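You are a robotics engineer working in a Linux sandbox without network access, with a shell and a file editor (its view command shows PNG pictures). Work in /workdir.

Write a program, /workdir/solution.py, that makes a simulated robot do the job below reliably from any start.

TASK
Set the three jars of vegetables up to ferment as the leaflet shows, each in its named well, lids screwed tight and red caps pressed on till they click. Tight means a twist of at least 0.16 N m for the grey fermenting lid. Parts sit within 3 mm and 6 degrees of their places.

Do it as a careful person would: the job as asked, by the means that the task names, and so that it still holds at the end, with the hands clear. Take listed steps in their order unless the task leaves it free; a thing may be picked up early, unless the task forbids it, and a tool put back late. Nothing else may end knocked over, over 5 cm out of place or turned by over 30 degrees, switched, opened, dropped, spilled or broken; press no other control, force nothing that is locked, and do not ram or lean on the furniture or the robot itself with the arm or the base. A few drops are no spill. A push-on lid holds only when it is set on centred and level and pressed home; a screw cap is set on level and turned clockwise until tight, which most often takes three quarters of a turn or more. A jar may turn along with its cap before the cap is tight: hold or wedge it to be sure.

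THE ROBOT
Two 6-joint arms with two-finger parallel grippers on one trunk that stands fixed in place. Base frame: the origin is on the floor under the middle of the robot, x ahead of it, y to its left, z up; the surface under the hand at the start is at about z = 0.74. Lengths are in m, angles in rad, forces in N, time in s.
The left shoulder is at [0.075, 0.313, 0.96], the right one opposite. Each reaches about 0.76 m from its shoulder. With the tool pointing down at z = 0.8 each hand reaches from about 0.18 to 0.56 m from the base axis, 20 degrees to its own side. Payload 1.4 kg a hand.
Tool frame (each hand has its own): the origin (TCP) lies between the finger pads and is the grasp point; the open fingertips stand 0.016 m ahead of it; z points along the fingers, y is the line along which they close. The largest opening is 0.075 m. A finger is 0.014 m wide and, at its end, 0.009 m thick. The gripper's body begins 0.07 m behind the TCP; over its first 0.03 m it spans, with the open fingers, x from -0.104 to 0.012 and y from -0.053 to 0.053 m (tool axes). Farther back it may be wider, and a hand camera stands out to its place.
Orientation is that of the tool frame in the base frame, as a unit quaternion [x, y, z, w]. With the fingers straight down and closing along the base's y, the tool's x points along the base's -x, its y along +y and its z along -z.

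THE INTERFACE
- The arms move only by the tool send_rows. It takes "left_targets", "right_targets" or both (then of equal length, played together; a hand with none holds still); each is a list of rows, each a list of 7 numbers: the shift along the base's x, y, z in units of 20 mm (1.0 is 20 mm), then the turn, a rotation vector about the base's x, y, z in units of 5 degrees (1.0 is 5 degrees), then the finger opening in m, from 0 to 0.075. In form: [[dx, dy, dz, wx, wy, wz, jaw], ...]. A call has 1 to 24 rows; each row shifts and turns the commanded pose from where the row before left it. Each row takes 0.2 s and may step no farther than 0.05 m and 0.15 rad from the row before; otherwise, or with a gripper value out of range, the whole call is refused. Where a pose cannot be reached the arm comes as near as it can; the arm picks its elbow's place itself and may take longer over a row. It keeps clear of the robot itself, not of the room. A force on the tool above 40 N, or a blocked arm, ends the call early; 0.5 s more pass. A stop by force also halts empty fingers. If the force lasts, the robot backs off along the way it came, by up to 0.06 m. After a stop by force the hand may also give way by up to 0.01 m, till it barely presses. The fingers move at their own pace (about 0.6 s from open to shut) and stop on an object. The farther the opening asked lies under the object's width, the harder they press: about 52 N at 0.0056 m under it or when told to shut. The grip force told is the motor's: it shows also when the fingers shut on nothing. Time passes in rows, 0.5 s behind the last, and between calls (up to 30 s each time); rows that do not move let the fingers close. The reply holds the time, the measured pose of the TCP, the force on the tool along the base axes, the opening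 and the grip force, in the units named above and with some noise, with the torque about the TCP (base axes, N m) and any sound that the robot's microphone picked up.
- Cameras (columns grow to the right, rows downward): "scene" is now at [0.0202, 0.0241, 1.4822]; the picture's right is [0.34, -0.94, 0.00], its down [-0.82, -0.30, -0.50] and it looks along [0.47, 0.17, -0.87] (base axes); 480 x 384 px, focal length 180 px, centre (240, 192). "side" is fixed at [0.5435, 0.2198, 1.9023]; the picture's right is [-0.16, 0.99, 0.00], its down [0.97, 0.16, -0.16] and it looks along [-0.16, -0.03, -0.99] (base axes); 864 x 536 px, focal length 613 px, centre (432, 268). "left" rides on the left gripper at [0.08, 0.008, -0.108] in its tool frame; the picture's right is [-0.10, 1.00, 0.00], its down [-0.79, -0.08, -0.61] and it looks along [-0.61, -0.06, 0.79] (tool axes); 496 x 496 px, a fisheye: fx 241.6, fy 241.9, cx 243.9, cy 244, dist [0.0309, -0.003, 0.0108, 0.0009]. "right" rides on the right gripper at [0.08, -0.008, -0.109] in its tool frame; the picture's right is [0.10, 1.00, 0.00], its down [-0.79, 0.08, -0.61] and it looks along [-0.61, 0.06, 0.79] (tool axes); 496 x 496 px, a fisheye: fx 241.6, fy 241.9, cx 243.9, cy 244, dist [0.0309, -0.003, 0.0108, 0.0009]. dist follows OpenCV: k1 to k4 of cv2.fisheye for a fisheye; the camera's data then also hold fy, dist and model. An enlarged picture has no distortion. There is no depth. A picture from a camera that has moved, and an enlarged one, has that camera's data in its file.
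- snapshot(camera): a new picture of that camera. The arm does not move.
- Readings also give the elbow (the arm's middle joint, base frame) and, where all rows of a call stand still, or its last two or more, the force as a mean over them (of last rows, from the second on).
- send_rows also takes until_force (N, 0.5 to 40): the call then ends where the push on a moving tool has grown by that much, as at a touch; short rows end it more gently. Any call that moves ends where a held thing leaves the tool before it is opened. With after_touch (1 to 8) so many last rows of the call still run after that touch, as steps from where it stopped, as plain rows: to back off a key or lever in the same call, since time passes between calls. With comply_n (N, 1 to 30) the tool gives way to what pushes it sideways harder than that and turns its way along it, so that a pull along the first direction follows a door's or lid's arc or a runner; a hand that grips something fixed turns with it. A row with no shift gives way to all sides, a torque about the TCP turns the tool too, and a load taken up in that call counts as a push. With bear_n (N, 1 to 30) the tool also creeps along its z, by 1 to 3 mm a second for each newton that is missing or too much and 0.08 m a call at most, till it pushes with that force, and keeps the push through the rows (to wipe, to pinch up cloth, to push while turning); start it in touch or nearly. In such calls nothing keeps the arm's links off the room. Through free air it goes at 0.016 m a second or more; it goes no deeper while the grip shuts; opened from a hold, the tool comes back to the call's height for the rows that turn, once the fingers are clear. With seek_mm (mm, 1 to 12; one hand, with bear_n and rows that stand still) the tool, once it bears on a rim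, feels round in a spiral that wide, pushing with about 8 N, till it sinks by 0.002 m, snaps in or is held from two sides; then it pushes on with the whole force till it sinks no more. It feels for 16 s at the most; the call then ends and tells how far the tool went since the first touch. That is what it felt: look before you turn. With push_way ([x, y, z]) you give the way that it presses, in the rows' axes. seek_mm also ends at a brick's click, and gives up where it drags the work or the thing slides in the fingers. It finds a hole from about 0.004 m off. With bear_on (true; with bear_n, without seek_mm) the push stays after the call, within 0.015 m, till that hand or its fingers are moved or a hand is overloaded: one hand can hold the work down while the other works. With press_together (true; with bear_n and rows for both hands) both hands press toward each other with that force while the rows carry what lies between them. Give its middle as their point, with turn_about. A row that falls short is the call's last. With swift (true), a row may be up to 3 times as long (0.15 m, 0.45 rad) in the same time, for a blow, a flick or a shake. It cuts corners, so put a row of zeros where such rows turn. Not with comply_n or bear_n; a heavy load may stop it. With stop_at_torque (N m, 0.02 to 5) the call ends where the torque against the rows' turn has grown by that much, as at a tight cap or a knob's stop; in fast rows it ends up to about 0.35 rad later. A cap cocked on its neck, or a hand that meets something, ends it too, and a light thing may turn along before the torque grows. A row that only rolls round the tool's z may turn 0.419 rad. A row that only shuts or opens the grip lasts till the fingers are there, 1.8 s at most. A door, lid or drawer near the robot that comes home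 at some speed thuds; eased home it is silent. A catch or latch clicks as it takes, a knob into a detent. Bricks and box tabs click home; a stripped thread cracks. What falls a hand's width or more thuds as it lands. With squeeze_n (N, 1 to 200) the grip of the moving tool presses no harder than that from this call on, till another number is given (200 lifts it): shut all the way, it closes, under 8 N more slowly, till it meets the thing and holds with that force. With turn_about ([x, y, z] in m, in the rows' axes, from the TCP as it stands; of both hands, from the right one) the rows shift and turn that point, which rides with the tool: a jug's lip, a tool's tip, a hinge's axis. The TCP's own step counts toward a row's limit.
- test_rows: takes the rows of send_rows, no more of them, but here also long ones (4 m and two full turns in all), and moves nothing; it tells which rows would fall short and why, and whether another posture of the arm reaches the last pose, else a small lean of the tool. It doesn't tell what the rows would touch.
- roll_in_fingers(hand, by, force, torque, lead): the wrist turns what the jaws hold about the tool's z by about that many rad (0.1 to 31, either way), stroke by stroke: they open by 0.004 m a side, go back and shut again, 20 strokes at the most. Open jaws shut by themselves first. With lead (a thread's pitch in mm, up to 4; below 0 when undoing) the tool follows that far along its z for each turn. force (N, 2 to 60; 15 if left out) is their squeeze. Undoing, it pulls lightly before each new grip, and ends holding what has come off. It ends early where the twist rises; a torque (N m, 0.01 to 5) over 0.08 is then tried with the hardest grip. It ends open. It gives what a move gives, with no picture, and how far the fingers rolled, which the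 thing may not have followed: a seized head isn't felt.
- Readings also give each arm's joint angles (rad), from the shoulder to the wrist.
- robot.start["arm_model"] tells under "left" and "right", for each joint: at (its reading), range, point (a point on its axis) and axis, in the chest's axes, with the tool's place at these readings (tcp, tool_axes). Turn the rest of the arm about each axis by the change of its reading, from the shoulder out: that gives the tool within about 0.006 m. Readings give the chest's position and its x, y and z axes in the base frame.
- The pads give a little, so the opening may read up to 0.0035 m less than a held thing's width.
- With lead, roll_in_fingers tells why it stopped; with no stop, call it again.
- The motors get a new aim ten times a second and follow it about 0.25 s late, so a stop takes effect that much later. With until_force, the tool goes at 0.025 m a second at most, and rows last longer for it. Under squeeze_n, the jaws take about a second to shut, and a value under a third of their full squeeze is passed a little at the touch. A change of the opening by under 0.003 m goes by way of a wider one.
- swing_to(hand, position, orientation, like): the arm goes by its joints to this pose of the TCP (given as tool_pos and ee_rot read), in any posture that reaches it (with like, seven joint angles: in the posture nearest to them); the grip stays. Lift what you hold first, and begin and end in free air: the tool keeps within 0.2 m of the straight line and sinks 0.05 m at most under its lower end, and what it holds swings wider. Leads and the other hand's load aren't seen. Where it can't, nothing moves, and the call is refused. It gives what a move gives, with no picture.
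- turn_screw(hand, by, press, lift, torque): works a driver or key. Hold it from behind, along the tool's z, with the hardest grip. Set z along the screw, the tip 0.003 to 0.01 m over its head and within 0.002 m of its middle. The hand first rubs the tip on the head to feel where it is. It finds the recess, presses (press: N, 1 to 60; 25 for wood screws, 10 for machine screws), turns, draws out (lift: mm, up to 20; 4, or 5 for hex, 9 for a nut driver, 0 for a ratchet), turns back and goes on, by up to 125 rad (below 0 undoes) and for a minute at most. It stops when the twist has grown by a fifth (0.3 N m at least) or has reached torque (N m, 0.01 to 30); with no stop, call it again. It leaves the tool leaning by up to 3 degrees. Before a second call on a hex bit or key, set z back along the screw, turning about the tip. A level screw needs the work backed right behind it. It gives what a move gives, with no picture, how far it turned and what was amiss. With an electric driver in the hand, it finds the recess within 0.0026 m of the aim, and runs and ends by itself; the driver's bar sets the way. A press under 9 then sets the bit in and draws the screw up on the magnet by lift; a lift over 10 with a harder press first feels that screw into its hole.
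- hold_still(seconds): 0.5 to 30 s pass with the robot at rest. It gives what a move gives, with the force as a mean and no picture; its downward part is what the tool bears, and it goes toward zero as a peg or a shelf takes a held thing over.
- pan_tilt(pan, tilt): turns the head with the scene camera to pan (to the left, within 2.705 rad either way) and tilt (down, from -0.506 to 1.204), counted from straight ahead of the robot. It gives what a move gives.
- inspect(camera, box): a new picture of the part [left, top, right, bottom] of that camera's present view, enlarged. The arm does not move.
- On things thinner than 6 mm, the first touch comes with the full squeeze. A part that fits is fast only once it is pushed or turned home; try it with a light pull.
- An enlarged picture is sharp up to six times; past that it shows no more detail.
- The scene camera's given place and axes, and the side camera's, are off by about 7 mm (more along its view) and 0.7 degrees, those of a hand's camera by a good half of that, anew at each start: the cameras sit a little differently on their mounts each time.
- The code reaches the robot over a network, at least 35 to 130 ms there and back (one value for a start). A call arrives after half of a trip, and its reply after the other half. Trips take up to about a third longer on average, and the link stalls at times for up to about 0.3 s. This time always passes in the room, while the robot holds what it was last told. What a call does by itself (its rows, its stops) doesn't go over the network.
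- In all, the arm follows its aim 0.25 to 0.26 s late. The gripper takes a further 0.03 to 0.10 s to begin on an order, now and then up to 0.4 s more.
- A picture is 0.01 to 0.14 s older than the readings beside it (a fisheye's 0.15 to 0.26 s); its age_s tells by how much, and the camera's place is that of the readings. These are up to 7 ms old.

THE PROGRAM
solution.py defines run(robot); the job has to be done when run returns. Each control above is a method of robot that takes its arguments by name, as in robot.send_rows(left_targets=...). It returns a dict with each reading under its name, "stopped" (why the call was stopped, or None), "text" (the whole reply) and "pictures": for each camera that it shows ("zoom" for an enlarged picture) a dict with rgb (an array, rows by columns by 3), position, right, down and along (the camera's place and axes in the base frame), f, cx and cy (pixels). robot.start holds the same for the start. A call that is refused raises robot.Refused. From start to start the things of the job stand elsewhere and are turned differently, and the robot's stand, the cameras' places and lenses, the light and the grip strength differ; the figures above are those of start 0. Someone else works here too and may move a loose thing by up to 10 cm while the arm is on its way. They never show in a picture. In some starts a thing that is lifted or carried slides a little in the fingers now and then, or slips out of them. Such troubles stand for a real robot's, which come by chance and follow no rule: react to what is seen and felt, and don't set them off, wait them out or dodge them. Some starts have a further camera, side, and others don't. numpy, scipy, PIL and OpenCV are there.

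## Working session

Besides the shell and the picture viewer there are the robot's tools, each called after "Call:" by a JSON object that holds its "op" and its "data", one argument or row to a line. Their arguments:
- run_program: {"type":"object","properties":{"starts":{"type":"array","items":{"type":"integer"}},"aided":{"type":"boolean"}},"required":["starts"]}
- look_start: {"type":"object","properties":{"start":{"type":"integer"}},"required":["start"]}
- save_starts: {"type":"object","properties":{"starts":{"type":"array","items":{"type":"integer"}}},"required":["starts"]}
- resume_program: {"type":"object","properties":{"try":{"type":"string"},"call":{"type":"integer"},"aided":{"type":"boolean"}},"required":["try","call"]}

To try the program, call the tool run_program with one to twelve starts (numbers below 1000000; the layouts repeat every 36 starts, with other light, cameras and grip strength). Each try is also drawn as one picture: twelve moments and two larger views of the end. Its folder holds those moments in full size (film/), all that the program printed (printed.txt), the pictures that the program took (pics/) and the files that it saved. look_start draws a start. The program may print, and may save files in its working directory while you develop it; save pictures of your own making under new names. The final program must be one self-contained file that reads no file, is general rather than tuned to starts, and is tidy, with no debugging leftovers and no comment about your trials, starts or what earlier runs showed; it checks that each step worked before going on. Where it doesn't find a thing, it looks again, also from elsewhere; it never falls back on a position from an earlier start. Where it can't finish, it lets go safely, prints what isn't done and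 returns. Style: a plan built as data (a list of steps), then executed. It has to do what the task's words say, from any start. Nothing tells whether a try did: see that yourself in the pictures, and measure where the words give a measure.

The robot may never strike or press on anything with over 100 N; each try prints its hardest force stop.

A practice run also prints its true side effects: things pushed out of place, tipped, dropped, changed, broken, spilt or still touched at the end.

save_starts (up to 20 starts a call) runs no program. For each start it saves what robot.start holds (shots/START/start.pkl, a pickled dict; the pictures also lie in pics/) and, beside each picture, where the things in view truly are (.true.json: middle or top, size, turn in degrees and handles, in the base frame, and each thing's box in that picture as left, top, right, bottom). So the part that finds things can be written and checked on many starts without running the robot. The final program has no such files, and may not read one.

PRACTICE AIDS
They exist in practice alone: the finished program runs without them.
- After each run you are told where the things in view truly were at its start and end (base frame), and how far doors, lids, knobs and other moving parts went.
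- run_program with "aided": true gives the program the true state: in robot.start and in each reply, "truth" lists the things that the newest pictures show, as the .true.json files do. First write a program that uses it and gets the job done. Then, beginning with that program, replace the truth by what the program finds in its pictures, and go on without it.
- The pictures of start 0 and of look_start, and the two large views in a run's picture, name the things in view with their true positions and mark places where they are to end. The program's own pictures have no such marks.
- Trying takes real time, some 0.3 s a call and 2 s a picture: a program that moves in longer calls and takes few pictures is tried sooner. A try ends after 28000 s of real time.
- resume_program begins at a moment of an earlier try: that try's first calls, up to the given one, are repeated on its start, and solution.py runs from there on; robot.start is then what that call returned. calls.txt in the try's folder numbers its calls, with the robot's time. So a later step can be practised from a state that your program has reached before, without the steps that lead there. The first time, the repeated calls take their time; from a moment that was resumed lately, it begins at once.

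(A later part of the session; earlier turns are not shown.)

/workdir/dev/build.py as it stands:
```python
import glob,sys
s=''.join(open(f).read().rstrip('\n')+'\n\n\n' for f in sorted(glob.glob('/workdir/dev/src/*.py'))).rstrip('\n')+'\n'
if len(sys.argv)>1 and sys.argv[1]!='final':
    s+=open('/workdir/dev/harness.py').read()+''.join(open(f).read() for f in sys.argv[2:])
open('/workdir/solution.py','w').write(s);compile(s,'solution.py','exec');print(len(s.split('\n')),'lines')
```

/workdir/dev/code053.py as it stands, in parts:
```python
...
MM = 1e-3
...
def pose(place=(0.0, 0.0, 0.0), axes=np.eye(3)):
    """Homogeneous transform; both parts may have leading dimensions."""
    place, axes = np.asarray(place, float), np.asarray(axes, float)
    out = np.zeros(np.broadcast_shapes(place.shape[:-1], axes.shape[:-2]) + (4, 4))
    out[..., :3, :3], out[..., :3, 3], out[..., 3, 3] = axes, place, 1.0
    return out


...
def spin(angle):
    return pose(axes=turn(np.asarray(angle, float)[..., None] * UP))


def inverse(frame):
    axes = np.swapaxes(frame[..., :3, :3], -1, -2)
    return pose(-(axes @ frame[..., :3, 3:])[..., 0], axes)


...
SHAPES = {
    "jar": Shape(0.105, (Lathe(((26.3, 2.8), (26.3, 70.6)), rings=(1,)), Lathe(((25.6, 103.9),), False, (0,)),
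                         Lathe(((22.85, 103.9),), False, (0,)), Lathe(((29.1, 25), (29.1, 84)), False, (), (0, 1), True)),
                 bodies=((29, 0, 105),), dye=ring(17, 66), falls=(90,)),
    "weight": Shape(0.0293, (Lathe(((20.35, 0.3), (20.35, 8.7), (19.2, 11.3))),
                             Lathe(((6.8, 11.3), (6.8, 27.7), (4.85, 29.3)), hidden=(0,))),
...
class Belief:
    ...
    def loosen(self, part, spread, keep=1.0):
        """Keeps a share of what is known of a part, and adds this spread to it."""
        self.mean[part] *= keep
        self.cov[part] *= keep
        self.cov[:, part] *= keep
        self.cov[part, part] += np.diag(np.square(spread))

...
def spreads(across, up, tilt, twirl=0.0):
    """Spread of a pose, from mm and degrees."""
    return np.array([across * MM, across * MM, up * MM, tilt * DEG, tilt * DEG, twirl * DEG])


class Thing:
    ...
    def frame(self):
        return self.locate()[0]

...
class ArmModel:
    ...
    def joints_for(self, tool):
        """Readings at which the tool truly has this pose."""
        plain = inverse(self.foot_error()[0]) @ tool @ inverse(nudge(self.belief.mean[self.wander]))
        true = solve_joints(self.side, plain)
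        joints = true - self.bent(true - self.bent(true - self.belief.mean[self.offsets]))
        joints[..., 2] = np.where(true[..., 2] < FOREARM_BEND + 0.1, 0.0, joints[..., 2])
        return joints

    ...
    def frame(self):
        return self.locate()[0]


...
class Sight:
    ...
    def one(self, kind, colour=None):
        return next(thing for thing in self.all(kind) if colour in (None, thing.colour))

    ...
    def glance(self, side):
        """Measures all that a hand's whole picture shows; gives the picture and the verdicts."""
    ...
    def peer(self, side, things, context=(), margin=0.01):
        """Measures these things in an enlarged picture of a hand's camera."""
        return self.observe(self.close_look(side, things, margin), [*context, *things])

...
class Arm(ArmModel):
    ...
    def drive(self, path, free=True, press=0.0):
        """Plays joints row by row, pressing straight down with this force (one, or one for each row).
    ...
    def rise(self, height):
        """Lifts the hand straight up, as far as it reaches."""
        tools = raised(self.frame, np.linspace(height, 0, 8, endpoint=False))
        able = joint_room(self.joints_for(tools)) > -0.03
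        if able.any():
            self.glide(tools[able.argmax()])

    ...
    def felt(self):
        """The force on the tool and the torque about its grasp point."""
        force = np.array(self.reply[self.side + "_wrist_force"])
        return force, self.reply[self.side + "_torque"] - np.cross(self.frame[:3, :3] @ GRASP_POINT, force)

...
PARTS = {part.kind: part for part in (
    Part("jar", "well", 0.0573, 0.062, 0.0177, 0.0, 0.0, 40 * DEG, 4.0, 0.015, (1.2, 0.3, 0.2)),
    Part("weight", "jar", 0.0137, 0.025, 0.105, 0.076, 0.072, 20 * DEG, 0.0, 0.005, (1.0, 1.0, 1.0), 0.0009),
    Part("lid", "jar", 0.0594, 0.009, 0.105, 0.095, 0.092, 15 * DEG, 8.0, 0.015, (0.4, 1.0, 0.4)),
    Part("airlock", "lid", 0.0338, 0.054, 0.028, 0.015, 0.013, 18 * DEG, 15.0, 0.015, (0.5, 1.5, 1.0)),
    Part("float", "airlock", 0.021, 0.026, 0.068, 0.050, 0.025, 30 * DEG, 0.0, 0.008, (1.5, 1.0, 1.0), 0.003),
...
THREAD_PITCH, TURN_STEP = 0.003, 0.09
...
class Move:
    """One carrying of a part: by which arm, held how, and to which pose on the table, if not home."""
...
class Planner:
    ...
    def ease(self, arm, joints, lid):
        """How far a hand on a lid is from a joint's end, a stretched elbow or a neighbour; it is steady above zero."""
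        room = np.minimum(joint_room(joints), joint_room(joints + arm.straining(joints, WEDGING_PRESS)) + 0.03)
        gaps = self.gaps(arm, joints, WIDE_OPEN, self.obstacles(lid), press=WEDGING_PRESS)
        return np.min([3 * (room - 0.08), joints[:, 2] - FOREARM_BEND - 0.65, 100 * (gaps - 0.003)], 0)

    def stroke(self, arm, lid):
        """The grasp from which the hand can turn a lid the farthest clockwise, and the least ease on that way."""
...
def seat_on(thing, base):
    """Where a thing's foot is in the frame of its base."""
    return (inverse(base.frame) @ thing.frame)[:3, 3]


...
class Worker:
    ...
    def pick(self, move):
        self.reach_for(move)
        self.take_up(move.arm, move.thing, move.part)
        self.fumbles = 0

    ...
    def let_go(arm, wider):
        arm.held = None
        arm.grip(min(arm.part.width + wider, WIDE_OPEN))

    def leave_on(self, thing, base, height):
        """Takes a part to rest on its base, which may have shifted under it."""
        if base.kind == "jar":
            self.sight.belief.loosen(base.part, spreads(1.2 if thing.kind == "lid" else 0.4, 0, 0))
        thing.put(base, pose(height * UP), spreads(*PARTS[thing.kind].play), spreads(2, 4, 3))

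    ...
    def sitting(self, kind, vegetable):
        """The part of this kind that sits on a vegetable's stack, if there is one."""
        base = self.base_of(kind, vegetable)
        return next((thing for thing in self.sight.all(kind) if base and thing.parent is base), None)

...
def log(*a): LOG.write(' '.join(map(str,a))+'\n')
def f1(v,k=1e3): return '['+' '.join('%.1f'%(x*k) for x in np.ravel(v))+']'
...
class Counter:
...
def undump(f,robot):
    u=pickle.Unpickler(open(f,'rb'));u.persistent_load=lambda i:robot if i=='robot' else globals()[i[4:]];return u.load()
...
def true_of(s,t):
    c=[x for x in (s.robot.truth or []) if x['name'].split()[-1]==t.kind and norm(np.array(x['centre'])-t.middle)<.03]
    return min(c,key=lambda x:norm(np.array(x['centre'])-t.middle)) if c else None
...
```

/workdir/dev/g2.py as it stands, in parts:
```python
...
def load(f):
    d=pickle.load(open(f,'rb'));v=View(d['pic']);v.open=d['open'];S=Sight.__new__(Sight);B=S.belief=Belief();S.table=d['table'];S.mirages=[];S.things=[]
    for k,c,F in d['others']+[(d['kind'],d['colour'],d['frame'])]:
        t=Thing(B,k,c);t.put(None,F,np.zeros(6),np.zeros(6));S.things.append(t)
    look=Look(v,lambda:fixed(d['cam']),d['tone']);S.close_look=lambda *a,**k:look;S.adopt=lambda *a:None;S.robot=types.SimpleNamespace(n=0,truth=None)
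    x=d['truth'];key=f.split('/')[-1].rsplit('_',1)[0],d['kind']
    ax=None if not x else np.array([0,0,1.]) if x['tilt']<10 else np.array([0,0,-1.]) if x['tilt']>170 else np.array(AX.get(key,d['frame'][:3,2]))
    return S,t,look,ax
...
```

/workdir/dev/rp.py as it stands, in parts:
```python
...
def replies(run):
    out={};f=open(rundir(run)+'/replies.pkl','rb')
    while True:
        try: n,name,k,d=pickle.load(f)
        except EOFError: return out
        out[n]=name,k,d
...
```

```bash
cd /workdir/dev && cat src/30_belief.py; sed -n '/def measure/,/def comb/p' src/40_sight.py | head -220
```

```text
# ---------------------------------------------------------------------------- what is known

class Belief:
    """One Gaussian over all small unknowns: errors of arms and cameras, places of things."""

    SIZE = 320

    def __init__(self):
        self.mean, self.cov, self.used = np.zeros(self.SIZE), np.zeros((self.SIZE, self.SIZE)), 0

    def add(self, spread):
        part = slice(self.used, self.used + len(spread))
        self.used = part.stop
        self.loosen(part, spread, keep=0.0)
        return part

    def loosen(self, part, spread, keep=1.0):
        """Keeps a share of what is known of a part, and adds this spread to it."""
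        self.mean[part] *= keep
        self.cov[part] *= keep
        self.cov[:, part] *= keep
        self.cov[part, part] += np.diag(np.square(spread))

    def spread(self, slopes):
        return slopes @ self.cov @ slopes.T

    def absorb(self, slopes, information, pull):
        """Takes in a measurement of slopes @ error, given as an information matrix and vector."""
        shared = self.cov @ slopes.T
        gain = shared @ np.linalg.inv(np.eye(len(pull)) + information @ slopes @ shared)
        self.mean += gain @ pull
        self.cov -= gain @ information @ shared.T
        self.cov = (self.cov + self.cov.T) / 2

    def join(self, located, part):
        """Appends a part's small shift and turn to a (pose, slopes) pair."""
        frame, slopes = located[0] @ nudge(self.mean[part]), located[1].copy()
        slopes[:, part] += adjoint(frame)
        return frame, slopes


def fixed(frame):
    return frame, np.zeros((6, Belief.SIZE))


def shifted(located, frame):
    return located[0] @ frame, located[1]


def relative(located, base):
    """Pose of one frame in another, and the slopes of its twist in its own axes."""
    return inverse(base[0]) @ located[0], adjoint(inverse(located[0])) @ (located[1] - base[1])


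def spreads(across, up, tilt, twirl=0.0):
    """Spread of a pose, from mm and degrees."""
    return np.array([across * MM, across * MM, up * MM, tilt * DEG, tilt * DEG, twirl * DEG])


class Thing:
    """Something on the table, on another thing or in a hand."""

    def __init__(self, belief, kind, colour=None):
        self.belief, self.kind, self.colour, self.shape = belief, kind, colour or kind, SHAPES[kind]
        self.part = belief.add(np.zeros(6))
        self.parent, self.pivot, self.rest = None, np.eye(4), np.eye(4)
        self.known, self.home, self.play = False, False, np.zeros(6)
        self.last_seen, self.match, self.strayed = np.zeros(3), 1.0, False
        self.conviction = 1.04    # how much better another stance must fit before it is believed

    def put(self, parent, seat, spread, play, pivot=None):
        """Takes it to be at seat in the parent's frame, to within spread, or play if it is disturbed.

        Both are about pivot, in that frame's axes.
        """
        self.parent, self.known, self.home, self.play = parent, True, False, play
        self.pivot = pose(seat[:3, 3] if pivot is None else pivot)
        self.rest = inverse(self.pivot) @ seat
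        self.belief.loosen(self.part, spread, keep=0.0)

    def locate(self):
        base = self.parent.locate() if self.parent else fixed(np.eye(4))
        return shifted(self.belief.join(shifted(base, self.pivot), self.part), self.rest)

    @property
    def frame(self):
        return self.locate()[0]

    @property
    def middle(self):
        return (self.frame @ [0, 0, self.shape.height / 2, 1])[:3]

    def is_known(self):
        return self.known and (not isinstance(self.parent, Thing) or self.parent.is_known())

    def in_hand(self):
        return isinstance(self.parent, ArmModel)

    def is_loose(self):
        return self.known and self.parent is None and not self.shape.prism


class ArmModel:
    """Where a hand and its camera truly are, given the motors' readings."""

    WANDER, FOOT_SPREAD = spreads(1.2, 1.2, 0.25, 0.25), spreads(8, 8, 0.6)
    USUAL_LEVERS = np.array([0.0, 0.42, 0.26, 0.03, 0.0, 0.0])

    def __init__(self, belief, side, start):
        self.belief, self.side = belief, side
        self.offsets = belief.add(np.full(6, 0.045))
        self.flex = belief.add([0.0, 0.04, 0.06, 0.06, 0.06, 0.0])
        self.foot = belief.add(self.FOOT_SPREAD)
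        self.wander = belief.add(self.WANDER)
        self.mount = belief.add(spreads(4, 9, 0.4, 0.4))
        self.camera_in_tool = inverse(self.read_tool(start)) @ View(start["pictures"][side]).told
        self.joints = solve_joints(side, self.read_tool(start))
        self.opening = start[side + "_grip_width"]

    def read_tool(self, reply):
        axes = Rotation.from_quat(reply[self.side + "_ee_rot"]).as_matrix()
        return pose(reply[self.side + "_tool_pos"], axes)

    def follow(self, told_tool):
        """Takes a new reading; what the model leaves out changes with the way gone."""
        joints = solve_joints(self.side, told_tool)
        keep = np.exp(-norm(joints - self.joints))
        self.belief.loosen(self.wander, self.WANDER * np.sqrt(1 - keep ** 2), keep)
        self.joints = joints

    def levers(self, joints):
        """The lever of the hand's weight about each joint, less the usual one."""
        points, axes, tool = chain(self.side, joints)
        mass = (tool @ [-0.04, 0, -0.1, 1])[..., None, :3]
        return (axes * np.cross(UP, mass - points)).sum(-1) - self.USUAL_LEVERS

    def bent(self, joints):
        return self.belief.mean[self.offsets] + self.belief.mean[self.flex] * self.levers(joints)

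    def foot_error(self):
        foot = pose(ARM_FOOT[self.side])
        return shifted(self.belief.join(fixed(foot), self.foot), inverse(foot))

    def links_at(self, joints):
        """True joint points and tool pose for these readings."""
        foot = self.foot_error()[0]
        points, _, tool = chain(self.side, joints + self.bent(joints))
        return carry(foot, points), foot @ tool @ nudge(self.belief.mean[self.wander])

    def joints_for(self, tool):
        """Readings at which the tool truly has this pose."""
        plain = inverse(self.foot_error()[0]) @ tool @ inverse(nudge(self.belief.mean[self.wander]))
        true = solve_joints(self.side, plain)
        joints = true - self.bent(true - self.bent(true - self.belief.mean[self.offsets]))
        joints[..., 2] = np.where(true[..., 2] < FOREARM_BEND + 0.1, 0.0, joints[..., 2])
        return joints

    def locate(self, joints=None):
        joints = self.joints if joints is None else joints
        foot, slopes = self.foot_error()
        points, axes, tool = chain(self.side, joints + self.bent(joints))
        slopes[:, self.offsets] = adjoint(foot) @ np.c_[np.cross(points, axes), axes].T
        slopes[:, self.flex] = slopes[:, self.offsets] * self.levers(joints)
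        return self.belief.join((foot @ tool, slopes), self.wander)

    def locate_camera(self):
        return self.belief.join(shifted(self.locate(), self.camera_in_tool), self.mount)

    @property
    def frame(self):
        return self.locate()[0]


    def measure(self, look, thing, placed):
        """Whether a thing is where it is thought to be, or close by; None if the picture cannot tell."""
        others = [entry for entry in placed if entry[0] is not thing]
        frame = thing.frame
        seen, slopes = relative(thing.locate(), look.locate())
        rows, showing = self.visible_outline(look, thing.shape, frame, others)
        if len(rows) < 16 or (showing < 0.3 and not thing.shape.prism):
            return None
        fit = self.fit(look, thing, frame, self.belief.spread(slopes), others)
        if fit.share < 0.7 and showing > 0.5:
            play = slopes[:, thing.part] * thing.play
            wider = self.fit(look, thing, frame, self.belief.spread(slopes) + play @ play.T, others)
            if wider.share > max(fit.share + 0.15, 0.6):
                self.belief.loosen(thing.part, thing.play)
                fit = wider
        thing.match = fit.share
        if fit.share < 0.45:
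            plain = showing > 0.7 and len(rows) > 30 and not self.is_veiled(look, thing, others)
            return False if plain and fit.share * fit.likeness < 0.15 else None
        self.absorb(look, seen, slopes, fit, doubt_in(thing, fit))
        return True

    def register(self, look, placed):
        """Lays the outlines of all things on the picture at once, where the camera's place is too vague."""
        outlines = {}
        for thing, frame in placed:
            if thing.kind not in ("rack", "leaflet") and not thing.in_hand():
                rows = self.visible_outline(look, thing.shape, frame, [entry for entry in placed if entry[0] is not thing])[0]
                outlines[thing] = np.c_[carry(frame, rows[:, :3]), rows[:, 3:] @ frame[:3, :3].T]
        world = np.concatenate([np.zeros((0, 6)), *outlines.values()])
        if len(world) < 60 or sum(len(rows) > 10 for rows in outlines.values()) < 2:
            return
        frame, moves = max(outlines, key=lambda thing: len(outlines[thing]) * (thing.kind != "stand")).locate()
        moves = np.r_[(adjoint(pose(-frame[:3, 3])) @ moves)[:3], 0 * moves[3:]]
        seen, slopes = relative((np.eye(4), moves), look.locate())
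        prior, flow = self.belief.spread(slopes), look.view.flow(seen, world[::10, :3])
        if np.einsum("nij,jk,nik->", flow, prior, flow) / len(flow) < 6 ** 2:
            return
        twist = search_outline(look.view, seen, world, prior)
        fit = Fit(*fit_outline(look.view, seen, lambda at: world[look.view.shows(carry(at, world[:, :3]))],
                               twist, prior, (4.0, 3.0, 2.0, 1.5)))
        if fit.share > 0.3:
            self.absorb(look, seen, slopes, fit, 5.0)

    def observe(self, look, things):
        """Measures these things in one picture; tells of each whether it is there."""
        self.register(look, self.placed())
        verdicts = {}
        for thing in things:
            if thing.is_known():
                verdicts[thing] = self.measure(look, thing, self.placed())
        return verdicts

    # ---- finding things anew

    def scan(self, look, thing, places, stance):
        """The best of these places for a thing in one stance: a list of (score, pose)."""
        shape, camera = thing.shape, look.locate()[0]
        places = places[look.view.shows(look.local(places + (stance @ [0, 0, shape.height / 2, 1])[:3]))]
        colour = np.ones(len(places))
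        if shape.dye:
            dye = carry(stance, np.array(shape.dye) * MM)
            for some in (dye[::len(dye) // 3], dye):
                colour = look.likeness(thing.colour, places[:, None] + some).mean(1) if len(places) else colour
                places, colour = places[colour > 0.2], colour[colour > 0.2]
        if not len(places):
            return []
        best = np.argsort(-colour)[:800 if shape.prism else None]
        places, colour = places[best], colour[best]
        frames = pose(places) @ stance
        eyes = (inverse(frames) @ camera)[:, :3, 3]
        facing, usual = np.arctan2(eyes[:, 1], eyes[:, 0]), np.median(eyes, 0)
        turned = frames @ spin((facing - np.arctan2(usual[1], usual[0])) * (not shape.prism))
        rows = outline(shape, usual, 2 * MM)
        points, pixels, normals = look.view.trace(inverse(camera) @ turned, rows[::max(len(rows) // 60, 1)])
        shown = look.view.shows(points)
        blur = max((2.4 if shape.prism else 1.6) * MM * look.view.focal[0] / norm(usual), 1.0)
        score = (look.view.support(pixels, normals, blur) * shown).sum(1) / np.maximum(shown.sum(1), 0.8 * shown.shape[1])
        score *= np.minimum(0.3 + 1.4 * colour, 1) * max(blur / 1.6, 1.0)
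        found = []
        while score.max() > 0.15 and len(found) < 6:
            found.append((score.max(), frames[score.argmax()]))
            score[norm(places - places[score.argmax()], axis=1) < (0.05 if shape.prism else 0.012)] = 0
        return found

    def discover(self, looks, rests, wanted, trials):
        """Looks for these like things, by trials of (places, stance), and takes the best fits for them."""
        shape, placed, fits = wanted[0].shape, self.placed(), []
        finds = [(score, look, frame) for look, rest in zip(looks, rests) for trial in trials
                 for score, frame in self.scan(rest, wanted[0], *trial)]
        for score, look, frame in sorted(finds, key=lambda find: -find[0]):
            rivals = sum(norm((fit[2] - frame) @ [0, 0, shape.height / 2, 1]) < 0.03 for fit in fits)
            if (len(fits) < 8 * len(wanted) and rivals < 5 and self.is_vacant(shape, frame, placed)
                    and not self.is_mirage(shape, frame)):
                fit = self.fit_resting(look, wanted[0], frame, placed)
                showing = self.visible_outline(look, shape, frame, placed)[1]
                support = 3 * score ** 2 if shape.prism else min(0.6 + 1.2 * score, 1.0)
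                merit = fit.share * min(showing + 0.35, 1.0) * support * (0.92 if lean(frame) > 1 else 1.0)
                fits.append((merit, look, frame @ nudge(fit.twist)))
        waiting = list(wanted)
        for merit, look, frame in sorted(fits, key=lambda fit: -fit[0]):
            if waiting and merit > (0.45 if shape.dye or lean(frame) > 1 else 0.55) and self.is_vacant(shape, frame, self.placed()):
                self.lay(waiting[-1], frame, 25)
                self.adopt(look, waiting.pop())

    @staticmethod
    def table_spread(shape, frame, across, twirl):
        """Spread of something that rests on the table; upright round things have no turn to speak of."""
        return spreads(across, 0.3, 0.2, twirl if shape.prism or lean(frame) > 1 else 0.0)

    def fit_resting(self, look, thing, frame, others):
        """Fits a thing's outline, taking it to rest on the table close to this pose."""
        about = adjoint(pose(axes=frame[:3, :3].T)) * self.table_spread(thing.shape, frame, 4, 3)
        return self.fit(look, thing, frame, about @ about.T, others)

    def lay(self, thing, frame, across):
        """Takes a thing to rest on the table, to within so many mm."""
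        thing.put(None, frame, self.table_spread(thing.shape, frame, across, 5), self.table_spread(thing.shape, frame, 10, 6))

    def adopt(self, look, thing):
        """Ties a thing that was just found to the picture that it was found in."""
        seen, slopes = relative(thing.locate(), look.locate())
        play = slopes[:, thing.part] * thing.play / 8
        others = [entry for entry in self.placed() if entry[0] is not thing]
        fit = self.fit(look, thing, thing.frame, play @ play.T + 1e-8 * np.eye(6), others)
        self.absorb(look, seen, slopes, fit, doubt_in(thing, fit) * (3 if thing.kind == "stand" else 1))

    @staticmethod
    def is_vacant(shape, frame, placed):
        """Whether a shape at this pose would leave the known things their room."""
        core = [(0, 0, shape.height / 2 / MM)] + [point for radius, bottom, top in shape.bodies
                                                  for point in ring(0.7 * radius, (bottom + top) / 2, 6)]
        core = carry(frame, np.array(core) * MM)
        return all(shape_distance(other.shape, carry(inverse(at), core)).min() > 0 for other, at in placed)

    def is_mirage(self, shape, frame):
        """Whether a close look has already shown that no such thing rests so."""
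        return any(other is shape and norm((frame - at) @ [0, 0, shape.height / 2, 1]) < 0.02 and frame[:3, 2] @ at[:3, 2] > 0.7
                   for other, at in self.mirages)

    def missing(self, kind):
        """Groups of like things of a kind whose place is not known."""
        lost = [thing for thing in self.all(kind) if not thing.known]
        return [[thing for thing in lost if thing.colour == colour] for colour in dict.fromkeys(t.colour for t in lost)]

    def unexplained(self, look):
        """A picture with only those lines left that may lie over the table and belong to no known thing."""
        corners = np.c_[self.table, np.full(4, TABLE_Z)]
        free = look.view.silhouette(look.local((corners[:, None] + np.array([(0, 0, 0), *ring(0.02, 0.035, 4)])).reshape(-1, 3)))
        for thing, frame in self.placed():
            if thing.kind != "well":
                free &= ~look.view.silhouette(look.local(carry(frame, hull_of(thing.shape))))
        return Look(look.view.only(free), look.locate, look.table_tone)

    @staticmethod
    def promising(looks, thing, places, stance):
        """The places, best first, over which a picture shows the thing's colour or, for a clear one, edges unaccounted for."""
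        shape = thing.shape
        height = carry(stance, np.mean(shape.dye, 0) * MM if shape.dye else 0.65 * shape.height * UP)[2]
        points, promise = places + height * UP, np.zeros(len(places))
        for look in looks:
            local = look.local(points)
            if shape.dye:
                aside = shape.bodies[0][0] * 0.7 * MM * np.array(ring(1, 0, 3))
                likely = look.likeness(thing.colour, points[:, None] + aside).mean(1)
            else:
                blur = 7 * MM * look.view.focal[0] / np.median(local[:, 2].clip(0.1))
                likely = sample(cv2.GaussianBlur(norm(look.view.lines, axis=2), (0, 0), blur), look.view.project(local))
            promise = np.maximum(promise, likely * look.view.shows(local))
        return places[np.argsort(-promise)[:(promise > 0.16).sum()]]

    def search(self, looks, kinds, near=None, fallen=False):
        """Finds what is missing of these kinds in these pictures; if asked, near a point, and also what has fallen over."""
        for wanted in [group for kind in kinds for group in self.missing(kind)]:
            thing, shape = wanted[0], wanted[0].shape
            rests = looks if shape.dye else [self.unexplained(look) for look in looks]
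            places = self.table_points(0.008 if shape.prism else 0.0035)
            if near is not None:
                places = places[norm(places[:, :2] - near[:2], axis=1) < 0.2]
            if shape.prism:
                foot = hull_of(shape)[hull_of(shape)[:, 2] == 0]
                places = places[self.unhidden(looks[0], places + shape.dye[0][2] * MM * UP, self.placed())]
                trials = [(places[self.inside_table(places[:, None] + carry(stance, foot)).min(1) > -0.03], stance)
                          for stance in spin(span(0.7 if thing.kind == "leaflet" else np.pi / 2, 0.05))]
            else:
                trials, places = [], self.onto_furniture(places)
                for angle in (0, *shape.falls * fallen):
                    ways = stances(shape, [angle])
                    likely = self.promising(rests, thing, places[::2 if len(ways) > 1 and shape.dye else 1], ways[0])
                    trials += [(likely[:None if len(ways) == 1 or shape.dye else 900], stance) for stance in ways]
            self.discover(looks, rests, wanted, trials)

    def name_wells(self, looks):
        """Gives each well of the stand the vegetable whose colour its floor has."""
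        stand = self.one("stand")
        seats = pose([[0, step * WELL_PITCH, WELL_FLOOR] for step in (-1, 0, 1)])
        floors = carry(stand.frame @ seats, np.array(ring(8, 0)) * MM)
        likeness = np.max([[(look.likeness(name, floors) * look.view.shows(look.local(floors))).mean(1)
                            for name in VEGETABLES] for look in looks], 0)
        order = max(itertools.permutations(range(3)), key=lambda order: likeness[range(3), order].sum())
        if np.sort(likeness[range(3), order])[1] < 0.15:
            raise Trouble("the wells' colours are not to be seen")
        for name, index in zip(VEGETABLES, order):
            self.one("well", name).put(stand, seats[index], spreads(0.15, 0.1, 0.1), np.zeros(6))

    def gauge_head(self, look):
        """Learns from the stand's size in an enlarged picture how far along its view the head's camera sits."""
        stand = self.one("stand")
        self.belief.loosen(self.head, [0, 0, self.HEAD_SPREAD[2], 0, 0, 0])
        self.belief.loosen(stand.part, stand.play / 2)
        self.measure(look, stand, self.placed())

    def unsettle(self, share):
        """Grows less sure of the cameras, the arms and the things' places, in case an early fit was a false one."""
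        self.belief.loosen(self.head, share * self.HEAD_SPREAD)
        for arm in self.arms.values():
            self.belief.loosen(arm.offsets, np.full(6, share * 0.02))
            self.belief.loosen(arm.foot, share * arm.FOOT_SPREAD)
        for thing in self.things:
            if thing.known and not isinstance(thing.parent, Thing):
```

```bash
cd /workdir/dev && cat r1.py | head -40; sed -n '/def peer/,/def [a-z_]*(/p;/def glance/,/def [a-z_]*(/p' src/40_sight.py; grep -n "def stroke" -A 14 src/60_planner.py; for d in ../runs/053*; do echo $d $(grep -n "STEP make room" $d/log.txt | tail -1 | cut -c1-80); done; python - <<'E'
import pickle
f=open('/workdir/runs/053_start705/replies.pkl','rb')
for i in range(246):
    n,name,k,d=pickle.load(f)
    if n==245: print(d['truth'][:3])
E
```

```text
# tolerant open-loop replay of fit steps with the present perception; prints held-minus-base error (along heading, across, up) at each close look
import rp
from rp import *
import sys,io,re
class Loose(Replay):
    def __getattr__(s,name):
        if name.startswith('__'): raise AttributeError(name)
        def f(**k):
            if name=='send_rows':
                if s.n+1 in s.R and s.R[s.n+1][0]=='send_rows' and s.n<s.until: s.n+=1
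                m=s.n
                while s.R[m][0]!='send_rows': m-=1
                return dict(s.reply(m),stopped=None,text='')
            while s.n+1 in s.R and s.R[s.n+1][0]=='send_rows': s.n+=1
            if s.n>=s.until or s.n+1 not in s.R or s.R[s.n+1][0]!=name: raise End('end')
            s.n+=1;return s.reply(s.n)
        return f
_drive=Arm.drive
def drive(s,path,free=True,press=0.):
    s.parked=False;s.send([s.aim])
Arm.drive=drive
def grip(s,jaw):
    s.jaw=jaw;R=s.robot.robot;key=s.side+'_targets'
    while R.n<R.until and R.n+1 in R.R and R.R[R.n+1][0]=='send_rows':
        s.send([s.aim]);k=R.R[R.n][1].get(key)
        if k and len(k)==1 and (k[0][6]==0)==(jaw==0) and not any(k[0][:6]): return
Arm.grip=grip
OUT=[]
_peer=Sight.peer
def peer(s,side,things,*a,**k):
    r=_peer(s,side,things,*a,**k)
    if len(things)==2 and things[1].in_hand():
        b,h=things;x,y=true_of(s,b),true_of(s,h)
        if x and y:
            e=(h.middle-y['centre'])-(b.middle-x['centre']);hd=tilt_and_heading(s.arms[side].frame)
            OUT.append((h.kind,side,round(hd[0]/DEG),round(seat_on(h,b)[2]*1e3),*(spin(-hd[1])[:3,:3]@e*1e3).round(1)))
    return r
Sight.peer=peer
rp.LOG=open(os.devnull,'w')
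exec(os.environ.get('PATCH',''))
    def glance(self, side):
        """Measures all that a hand's whole picture shows; gives the picture and the verdicts."""
        look = self.hand_look(side)
        eye = look.locate()[0][:3, 3]
        near = [thing for thing, frame in self.placed()
                if thing.kind not in ("rack", "leaflet") and norm(frame[:3, 3] - eye) < 0.5]
        plainness = {"stand": 0, "well": 2, "jar": 2, "airlock": 3}
        return look, self.observe(look, sorted(near, key=lambda thing: (plainness.get(thing.kind, 1), norm(thing.middle - eye))))

    def comb(self, side, middle):
    def peer(self, side, things, context=(), margin=0.01):
        """Measures these things in an enlarged picture of a hand's camera."""
        return self.observe(self.close_look(side, things, margin), [*context, *things])

    def follow_slide(self, look, thing):
242:    def stroke(self, arm, lid):
243-        """The grasp from which the hand can turn a lid the farthest clockwise, and the least ease on that way."""
244-        away = lid.frame[:3, 3] - ARM_FOOT[arm.side]
245-        headings = np.arctan2(away[1], away[0]) - span(100 * DEG, 10 * DEG)
246-        tilts = np.radians([8, 14, 20, 26, 32, 38, 44])
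247-        grasps = PARTS["lid"].held_at(headings[None], tilts[:, None])
248-        ease = self.ease(arm, arm.joints_for(pose(lid.frame[:3, 3]) @ grasps).reshape(-1, 6), lid).reshape(len(tilts), -1)
249-        level = min(max(ease[:, first:first + 7].min(1).max() for first in range(len(headings) - 6)), 0.0)
250-        if level < -0.35:
251-            raise Trouble("there is no room to turn the lid")
252-        widths = np.stack([(ease[:, first:] >= level).cumprod(1).sum(1) for first in range(len(headings))], 1)
253-        merit = widths * (1 - abs(tilts[:, None] - BEST_TILT))
254-        return grasps.reshape(-1, 4, 4)[merit.argmax()], level
255-
256-    def free_spots(self, thing, taker, giver, obstacles, tilt=0.0):
../runs/053_start704 364:STEP make room try 0 call 333 cpu 81 wall 739
../runs/053_start705 372:STEP make room try 0 call 347 cpu 92 wall 778
../runs/053_start706 366:STEP make room try 0 call 365 cpu 116 wall 856
../runs/053_start707 349:STEP make room try 0 call 321 cpu 73 wall 735
../runs/053_start708 373:STEP make room try 0 call 343 cpu 80 wall 758
../runs/053_start709 351:STEP make room try 0 call 328 cpu 74 wall 739
../runs/053_start710 347:STEP make room try 0 call 326 cpu 77 wall 758
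../runs/053_start711 471:STEP make room try 0 call 429 cpu 97 wall 856
../runs/053_start712 358:STEP make room try 0 call 327 cpu 94 wall 790
../runs/053_start713 351:STEP make room try 0 call 321 cpu 76 wall 740
../runs/053_start714 396:STEP make room try 0 call 359 cpu 95 wall 808
../runs/053_start715 367:STEP make room try 0 call 349 cpu 79 wall 778
[{'name': 'fermenting jar stand', 'centre': [0.442, 0.262, 0.754], 'size': [0.3, 0.092, 0.028], 'yaw': -90.0, 'tilt': 0, 'foot_top_z': [0.74, 0.768]}, {'name': 'kraut jar', 'centre': [0.441, 0.361, 0.802], 'size': [0.058, 0.058, 0.105], 'yaw': 55.0, 'tilt': 0, 'foot_top_z': [0.75, 0.855]}, {'name': 'stoneware weight', 'centre': [0.441, 0.361, 0.837], 'size': [0.041, 0.041, 0.03], 'yaw': -43.0, 'tilt': 0, 'foot_top_z': [0.822, 0.852]}]
```

```bash
cd /workdir/dev && cat > hook_c.py <<'E'

# ---- experiment: centring by twirl
def tj(W,kind,t):
    x=[x for x in W.robot.last.get('truth') or [] if x['name'].split()[-1]==kind and norm((np.array(x['centre'])-t.middle)[:2])<.02]
    return x and '%s y%.0f t%s'%(f1(x[0]['centre']),x[0]['yaw'],x[0]['tilt'])
def experiment(W,v,angle,press,reps):
    S=W.sight;well,jar,lid=S.one('well',v),W.sitting('jar',v),W.sitting('lid',v)
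    arm=W.arms['left'];grasp,level=W.planner.stroke(arm,lid)
    W.pick(Move(0,arm,lid,PARTS['lid'],inverse(lid.frame)@pose(lid.frame[:3,3])@grasp))
    def see(tag,loosen=1.2):
        S.belief.loosen(jar.part,spreads(loosen,0,0));S.glance(arm.side);S.peer(arm.side,[well,jar,lid])
        st=[x for x in W.robot.truth if 'stand' in x['name']][0];tw=np.array(st['centre'])+(well.frame-S.one('stand').frame)[:3,3]
        x=true_of(S,jar);w=W.sitting('weight',v);y=true_of(S,w)
        log('CENTRE',v,tag,'jar',f1((jar.middle-well.frame[:3,3])[:2]),'lid',f1((lid.frame-well.frame)[:3,3]),'true',x and f1((x['centre']-tw)[:2]),x and (x['yaw'],x['tilt'],x['centre'][2]),'w',y and f1((y['centre']-tw)[:2]),'F',f1(arm.felt()[0],1))
    see('gripped')
    for i in range(reps):
        way=(well.frame-(jar.frame+lid.frame)/2)[:3,3]*[1,1,0]
        if norm(way)<.6*MM: break
        shares=np.linspace(0,1,int(angle/TURN_STEP)+1)[1:];axis=pose(lid.frame[:3,3])
        path=arm.joints_for(pose(np.minimum(3*shares,1)[:,None]*way)@axis@spin(-angle*shares)@inverse(axis)@arm.frame)
        if W.planner.ease(arm,path,lid).min()<level-.1: log('CENTRE no room');break
        arm.drive(path,False,press);see(f'twirl {angle} {press}')
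    W.leave_on(lid,jar,seat_on(lid,jar)[2]);W.let_go(arm,.015);arm.rise(.05);lid.home=True;see('left',.3)
def run(robot):
    global LOG,DATA,PLAN
    LOG=open('log.txt','w',buffering=1);os.makedirs('ov',exist_ok=True)
    import builtins
    W,PLAN=undump(CK,Counter(robot,int(CK[-8:-4])))
    for t in W.sight.things: t.shape=SHAPES[t.kind]
    try:
        for v,a,p in CASES: experiment(W,v,a,p,5)
    except BaseException: log(traceback.format_exc());builtins.print('CRASH')
E
cat > hook_p.py <<'E'
CK='/workdir/runs/053_start705/ck_0347.pkl'
CASES=[('carrot',.45,-1.5),('beet',.45,-1.5),('kraut',.45,-1.5)]
E
python build.py dev hook_c.py hook_p.py; sed -n 345,350p ../runs/053_start705/calls.txt | cut -c1-150
```

```text
2767 lines
345 599.8 s send_rows
346 602.3 s send_rows
347 602.4 s inspect
348 611.6 s send_rows
349 611.6 s snapshot
350 612.6 s inspect
```

Call:
{"op": "resume_program", "data": {
  "try": "053_start705",
  "call": 347,
  "aided": true
}}

```text
start 705: the program ran to its end; ended at 693 s after 72 calls; force stops 0; side effects: none; picture: runs/054_start705/film.png
truly, at the start (base frame, m): fermenting jar stand middle [0.443, 0.262, 0.754], turned -90.0 degrees; kraut jar middle [0.455, 0.489, 0.792], turned 110.0 degrees; stoneware weight middle [0.365, 0.467, 0.755], turned 14.0 degrees; clear airlock middle [0.507, -0.096, 0.774], turned 134.0 degrees; yellow airlock float middle [0.345, 0.262, 0.755], turned -44.0 degrees; beet jar middle [0.493, 0.608, 0.792], turned -41.0 degrees; stoneware weight middle [0.418, 0.765, 0.755], turned 171.0 degrees; clear airlock middle [0.524, 0.07, 0.774], turned 14.0 degrees; yellow airlock float middle [0.567, 0.291, 0.755], turned 25.0 degrees; carrot jar middle [0.725, 0.607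, 0.792], turned -159.0 degrees; stoneware weight middle [0.577, 0.429, 0.755], turned -85.0 degrees; clear airlock middle [0.498, -0.257, 0.774], turned 82.0 degrees; yellow airlock float middle [0.399, -0.046, 0.755], turned 137.0 degrees; grey fermenting lid middle [0.391, 0.592, 0.754], turned -142.0 degrees; red airlock cap middle [0.346, 0.053, 0.746], turned -162.0 degrees; grey fermenting lid middle [0.444, 0.036, 0.754], turned -10.0 degrees
truly, at the end (base frame, m): fermenting jar stand middle [0.442, 0.262, 0.754], turned -90.0 degrees; kraut jar middle [0.442, 0.361, 0.802], turned -47.0 degrees; stoneware weight middle [0.441, 0.361, 0.837], turned -145.0 degrees; clear airlock middle [0.507, -0.096, 0.774], turned 134.0 degrees; yellow airlock float middle [0.345, 0.262, 0.755], turned -44.0 degrees; beet jar middle [0.442, 0.262, 0.802], turned -179.0 degrees; stoneware weight middle [0.44, 0.161, 0.837], turned -58.0 degrees; clear airlock middle [0.524, 0.07, 0.774], turned 14.0 degrees; yellow airlock float middle [0.567, 0.291, 0.755], turned 25.0 degrees; carrot jar middle [0.44, 0.162, 0.802], turned -4.0 degrees; stoneware weight middle [0.442, 0.263, 0.837], turned 170.0 degrees; clear airlock middle [0.498, -0.257, 0.774], turned 82.0 degrees; yellow airlock float middle [0.399, -0.046, 0.755], turned 137.0 degrees; grey fermenting lid middle [0.442, 0.361, 0.856], turned 52.0 degrees; red airlock cap middle [0.346, 0.053, 0.746], turned -162.0 degrees; grey fermenting lid middle [0.442, 0.262, 0.856], turned -126.0 degrees
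```

```bash
cd /workdir/dev; grep -v "^  look" ../runs/054_start705/log.txt | cut -c1-200
```

```text
PICK lid left at[445.1 164.6 856.5] cost 0.00 tilt 14 short 0.0 place False
  drv 348 l n17 at[443.6 162.1 906.2] miss[-0.9 -0.3 0.6] F[-2.4 1.6 -0.9] Tz -0.05 w 74.3  
  drv 350 l n7 at[445.5 162.6 863.3] miss[1.7 0.6 -0.9] F[-3.0 0.2 -0.3] Tz 0.02 w 74.3  
  drv 352 l n1 at[444.1 161.8 863.2] miss[0.2 -0.3 1.1] F[-1.3 -0.9 0.5] Tz 0.01 w 74.3  
  grip 353 (0.0,) -> 58.2 f 55.9 moved[-0.4 0.3 -0.2]
CENTRE carrot gripped jar [0.2 2.3] lid [0.1 2.4 92.5] true [0.3 2.0] (123.0, 0, 0.803) w [1.3 3.0] F [-2.2 0.3 0.3]
  drv 356 l n5 at[443.9 161.0 863.5] miss[0.4 0.3 0.5] F[2.5 -0.9 -1.0] Tz 0.10 w 58.2 p-2  foot 843.0 true [] jar 442 164 803 98 0
CENTRE carrot twirl 0.45 -1.5 jar [0.6 2.3] lid [0.8 2.4 92.4] true [0.3 2.1] (98.0, 0, 0.803) w [1.3 2.1] F [2.5 -0.9 -1.0]
  drv 359 l n5 at[444.3 160.1 863.2] miss[1.7 -0.6 -0.1] F[3.1 -1.9 -2.1] Tz 0.03 w 58.2 p-2  foot 842.7 true [] jar 443 162 803 73 0
CENTRE carrot twirl 0.45 -1.5 jar [1.1 -0.7] lid [1.1 -0.7 92.4] true [1.4 -1.0] (73.0, 0, 0.803) w [1.4 -2.0] F [3.1 -1.9 -2.1]
  drv 362 l n5 at[441.7 160.3 863.2] miss[-0.3 -1.4 -0.3] F[2.9 -0.6 -3.3] Tz 0.04 w 58.2 p-2  foot 842.6 true [] jar 441 161 803 47 1
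CENTRE carrot twirl 0.45 -1.5 jar [-0.4 -0.9] lid [-0.2 -0.8 92.4] true [-0.6 -0.9] (47.0, 1, 0.803) w [-0.6 -1.9] F [2.9 -0.6 -3.3]
  drv 365 l n5 at[443.7 161.1 864.4] miss[1.6 -1.5 0.8] F[-1.7 1.8 -3.6] Tz 0.03 w 58.2 p-2  foot 843.8 true [] jar 442 161 805 22 0
CENTRE carrot twirl 0.45 -1.5 jar [1.4 -1.6] lid [1.2 -1.6 93.9] true [0.4 -1.0] (22.0, 0, 0.805) w [0.4 -2.0] F [-1.7 1.8 -3.6]
  drv 368 l n5 at[442.3 162.2 864.7] miss[-0.1 -1.4 -0.1] F[-2.6 0.8 -3.3] Tz 0.07 w 58.2 p-2  foot 844.1 true [] jar 440 162 805 -3 1
CENTRE carrot twirl 0.45 -1.5 jar [-0.3 -1.5] lid [-0.9 -1.1 93.7] true [-1.5 -0.0] (-4.0, 1, 0.805) w [-1.5 -1.0] F [-2.6 0.8 -3.3]
  grip 371 (0.0744,) -> 74.2 f 0.0 moved[-0.9 0.4 -0.0]
  drv 372 l n8 at[440.2 164.2 914.2] miss[-0.5 1.2 -0.3] F[0.6 0.1 -1.0] Tz 0.02 w 74.2  
CENTRE carrot left jar [-1.4 -0.3] lid [-1.5 0.0 92.5] true [-1.5 -0.0] (-4.0, 0, 0.802) w [-1.5 -1.0] F [0.6 0.1 -1.0]
PICK lid left at[445.4 262.2 855.9] cost 0.00 tilt 14 short 0.0 place False
  drv 376 l n26 at[444.0 257.7 906.3] miss[-1.1 -1.7 1.1] F[-1.9 -0.1 -1.4] Tz -0.02 w 74.2  
  drv 378 l n1 at[446.8 259.0 904.2] miss[1.0 -0.6 -0.2] F[-3.4 -0.1 0.3] Tz -0.02 w 74.2  
  drv 379 l n7 at[447.6 259.2 863.8] miss[1.8 -0.6 0.1] F[-0.6 0.0 1.8] Tz -0.02 w 74.2  
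  drv 381 l n1 at[444.2 259.9 860.6] miss[-1.7 0.4 -1.0] F[0.7 -0.4 1.3] Tz -0.02 w 74.2  
  drv 382 l n1 at[445.9 259.3 861.9] miss[0.1 -0.2 0.3] F[0.4 -0.7 -0.4] Tz -0.01 w 74.2  
  grip 383 (0.0,) -> 57.4 f 55.6 moved[0.1 0.0 0.1]
CENTRE beet gripped jar [1.2 -0.4] lid [1.2 0.2 91.7] true [2.1 -1.0] (-129.0, 0, 0.802) w [2.1 -0.0] F [3.7 -0.6 2.4]
  drv 386 l n5 at[443.2 260.8 862.3] miss[-0.6 -0.1 0.4] F[2.7 -0.3 -1.3] Tz 0.07 w 57.4 p-2  foot 842.1 true 441 262 856 -101 0 jar 441 262 802 -154 0
CENTRE beet twirl 0.45 -1.5 jar [-1.2 -0.1] lid [-1.2 0.3 91.8] true [-0.9 -0.0] (-154.0, 0, 0.802) w [-0.9 -0.0] F [2.7 -0.3 -1.3]
  drv 389 l n5 at[443.4 260.4 861.6] miss[-0.2 -1.0 -0.4] F[3.5 -0.5 -0.2] Tz 0.04 w 57.4 p-2  foot 841.6 true 442 262 856 -126 0 jar 442 262 802 -179 0
CENTRE beet twirl 0.45 -1.5 jar [-0.1 0.1] lid [0.3 0.5 91.9] true [0.1 -0.0] (-179.0, 0, 0.802) w [0.1 1.0] F [3.5 -0.5 -0.2]
  grip 392 (0.0744,) -> 74.6 f 0.1 moved[1.2 -0.3 1.1]
  drv 393 l n8 at[445.0 261.5 912.7] miss[0.1 0.2 -0.4] F[0.9 0.8 -0.8] Tz -0.04 w 74.6  
CENTRE beet left jar [-0.4 -0.2] lid [-0.3 -0.2 91.9] true [0.1 -0.0] (-179.0, 0, 0.802) w [0.1 1.0] F [0.9 0.8 -0.8]
PICK lid left at[442.6 361.7 856.2] cost 0.00 tilt 14 short 0.0 place False
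  drv 396 l n14 at[443.8 359.7 905.6] miss[0.1 0.5 0.3] F[0.3 -0.6 0.4] Tz 0.01 w 74.6  
  drv 398 l n7 at[444.5 359.4 864.0] miss[0.8 -0.3 0.3] F[-2.2 -0.2 0.6] Tz -0.03 w 74.6  
  drv 400 l n1 at[443.6 359.0 862.6] miss[-0.2 -0.5 1.0] F[0.1 0.3 0.2] Tz 0.00 w 74.6  
  grip 401 (0.0,) -> 58.6 f 55.9 moved[0.2 0.1 -0.1]
CENTRE kraut gripped jar [-1.7 -0.5] lid [-1.8 0.1 91.9] true [-1.0 -0.1] (56.0, 0, 0.802) w [-1.0 -0.1] F [2.2 0.1 3.9]
  drv 404 l n5 at[443.6 360.2 862.6] miss[-0.8 -0.4 0.6] F[3.2 -0.1 -0.4] Tz 0.04 w 58.6 p-2  foot 842.1 true 442 363 856 129 0 jar 442 363 803 30 0
CENTRE kraut twirl 0.45 -1.5 jar [-1.3 0.6] lid [-1.2 1.1 92.1] true [-1.1 0.9] (30.0, 0, 0.803) w [-1.1 0.9] F [3.2 -0.1 -0.4]
  drv 407 l n5 at[443.5 361.4 862.0] miss[-0.1 0.5 -0.4] F[2.2 0.1 -1.8] Tz 0.03 w 58.6 p-2  foot 841.6 true 442 363 856 104 0 jar 442 363 802 5 0
CENTRE kraut twirl 0.45 -1.5 jar [0.8 0.7] lid [0.8 1.0 92.4] true [1.9 0.9] (4.0, 0, 0.803) w [0.9 0.9] F [2.2 0.1 -1.8]
  drv 410 l n5 at[442.3 361.3 862.2] miss[-0.5 -0.2 -0.5] F[2.0 0.7 -3.1] Tz 0.06 w 58.6 p-2  foot 841.8 true 442 363 856 78 0 jar 442 362 803 -21 0
CENTRE kraut twirl 0.45 -1.5 jar [-0.1 0.7] lid [0.1 1.1 92.0] true [0.9 -0.1] (-21.0, 0, 0.803) w [0.9 -0.1] F [2.0 0.7 -3.1]
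  drv 413 l n5 at[442.5 361.9 862.4] miss[-0.2 -0.5 0.0] F[1.2 -0.3 -4.1] Tz 0.03 w 58.6 p-2  foot 842.0 true 442 362 857 52 1 jar 442 362 803 -47 1
CENTRE kraut twirl 0.45 -1.5 jar [-0.2 -0.2] lid [0.1 0.1 92.4] true [-0.1 -0.1] (-47.0, 1, 0.803) w [-0.1 -0.1] F [1.2 -0.3 -4.1]
  grip 416 (0.0744,) -> 74.4 f 0.0 moved[1.2 0.3 0.4]
  drv 417 l n8 at[442.3 362.5 911.9] miss[-1.5 -0.2 -1.2] F[-0.2 -0.5 -1.2] Tz 0.00 w 74.4  
CENTRE kraut left jar [-1.4 -0.7] lid [-1.4 -0.6 92.3] true [-0.1 -1.1] (-47.0, 0, 0.802) w [-1.1 -1.1] F [-0.2 -0.5 -1.2]
```

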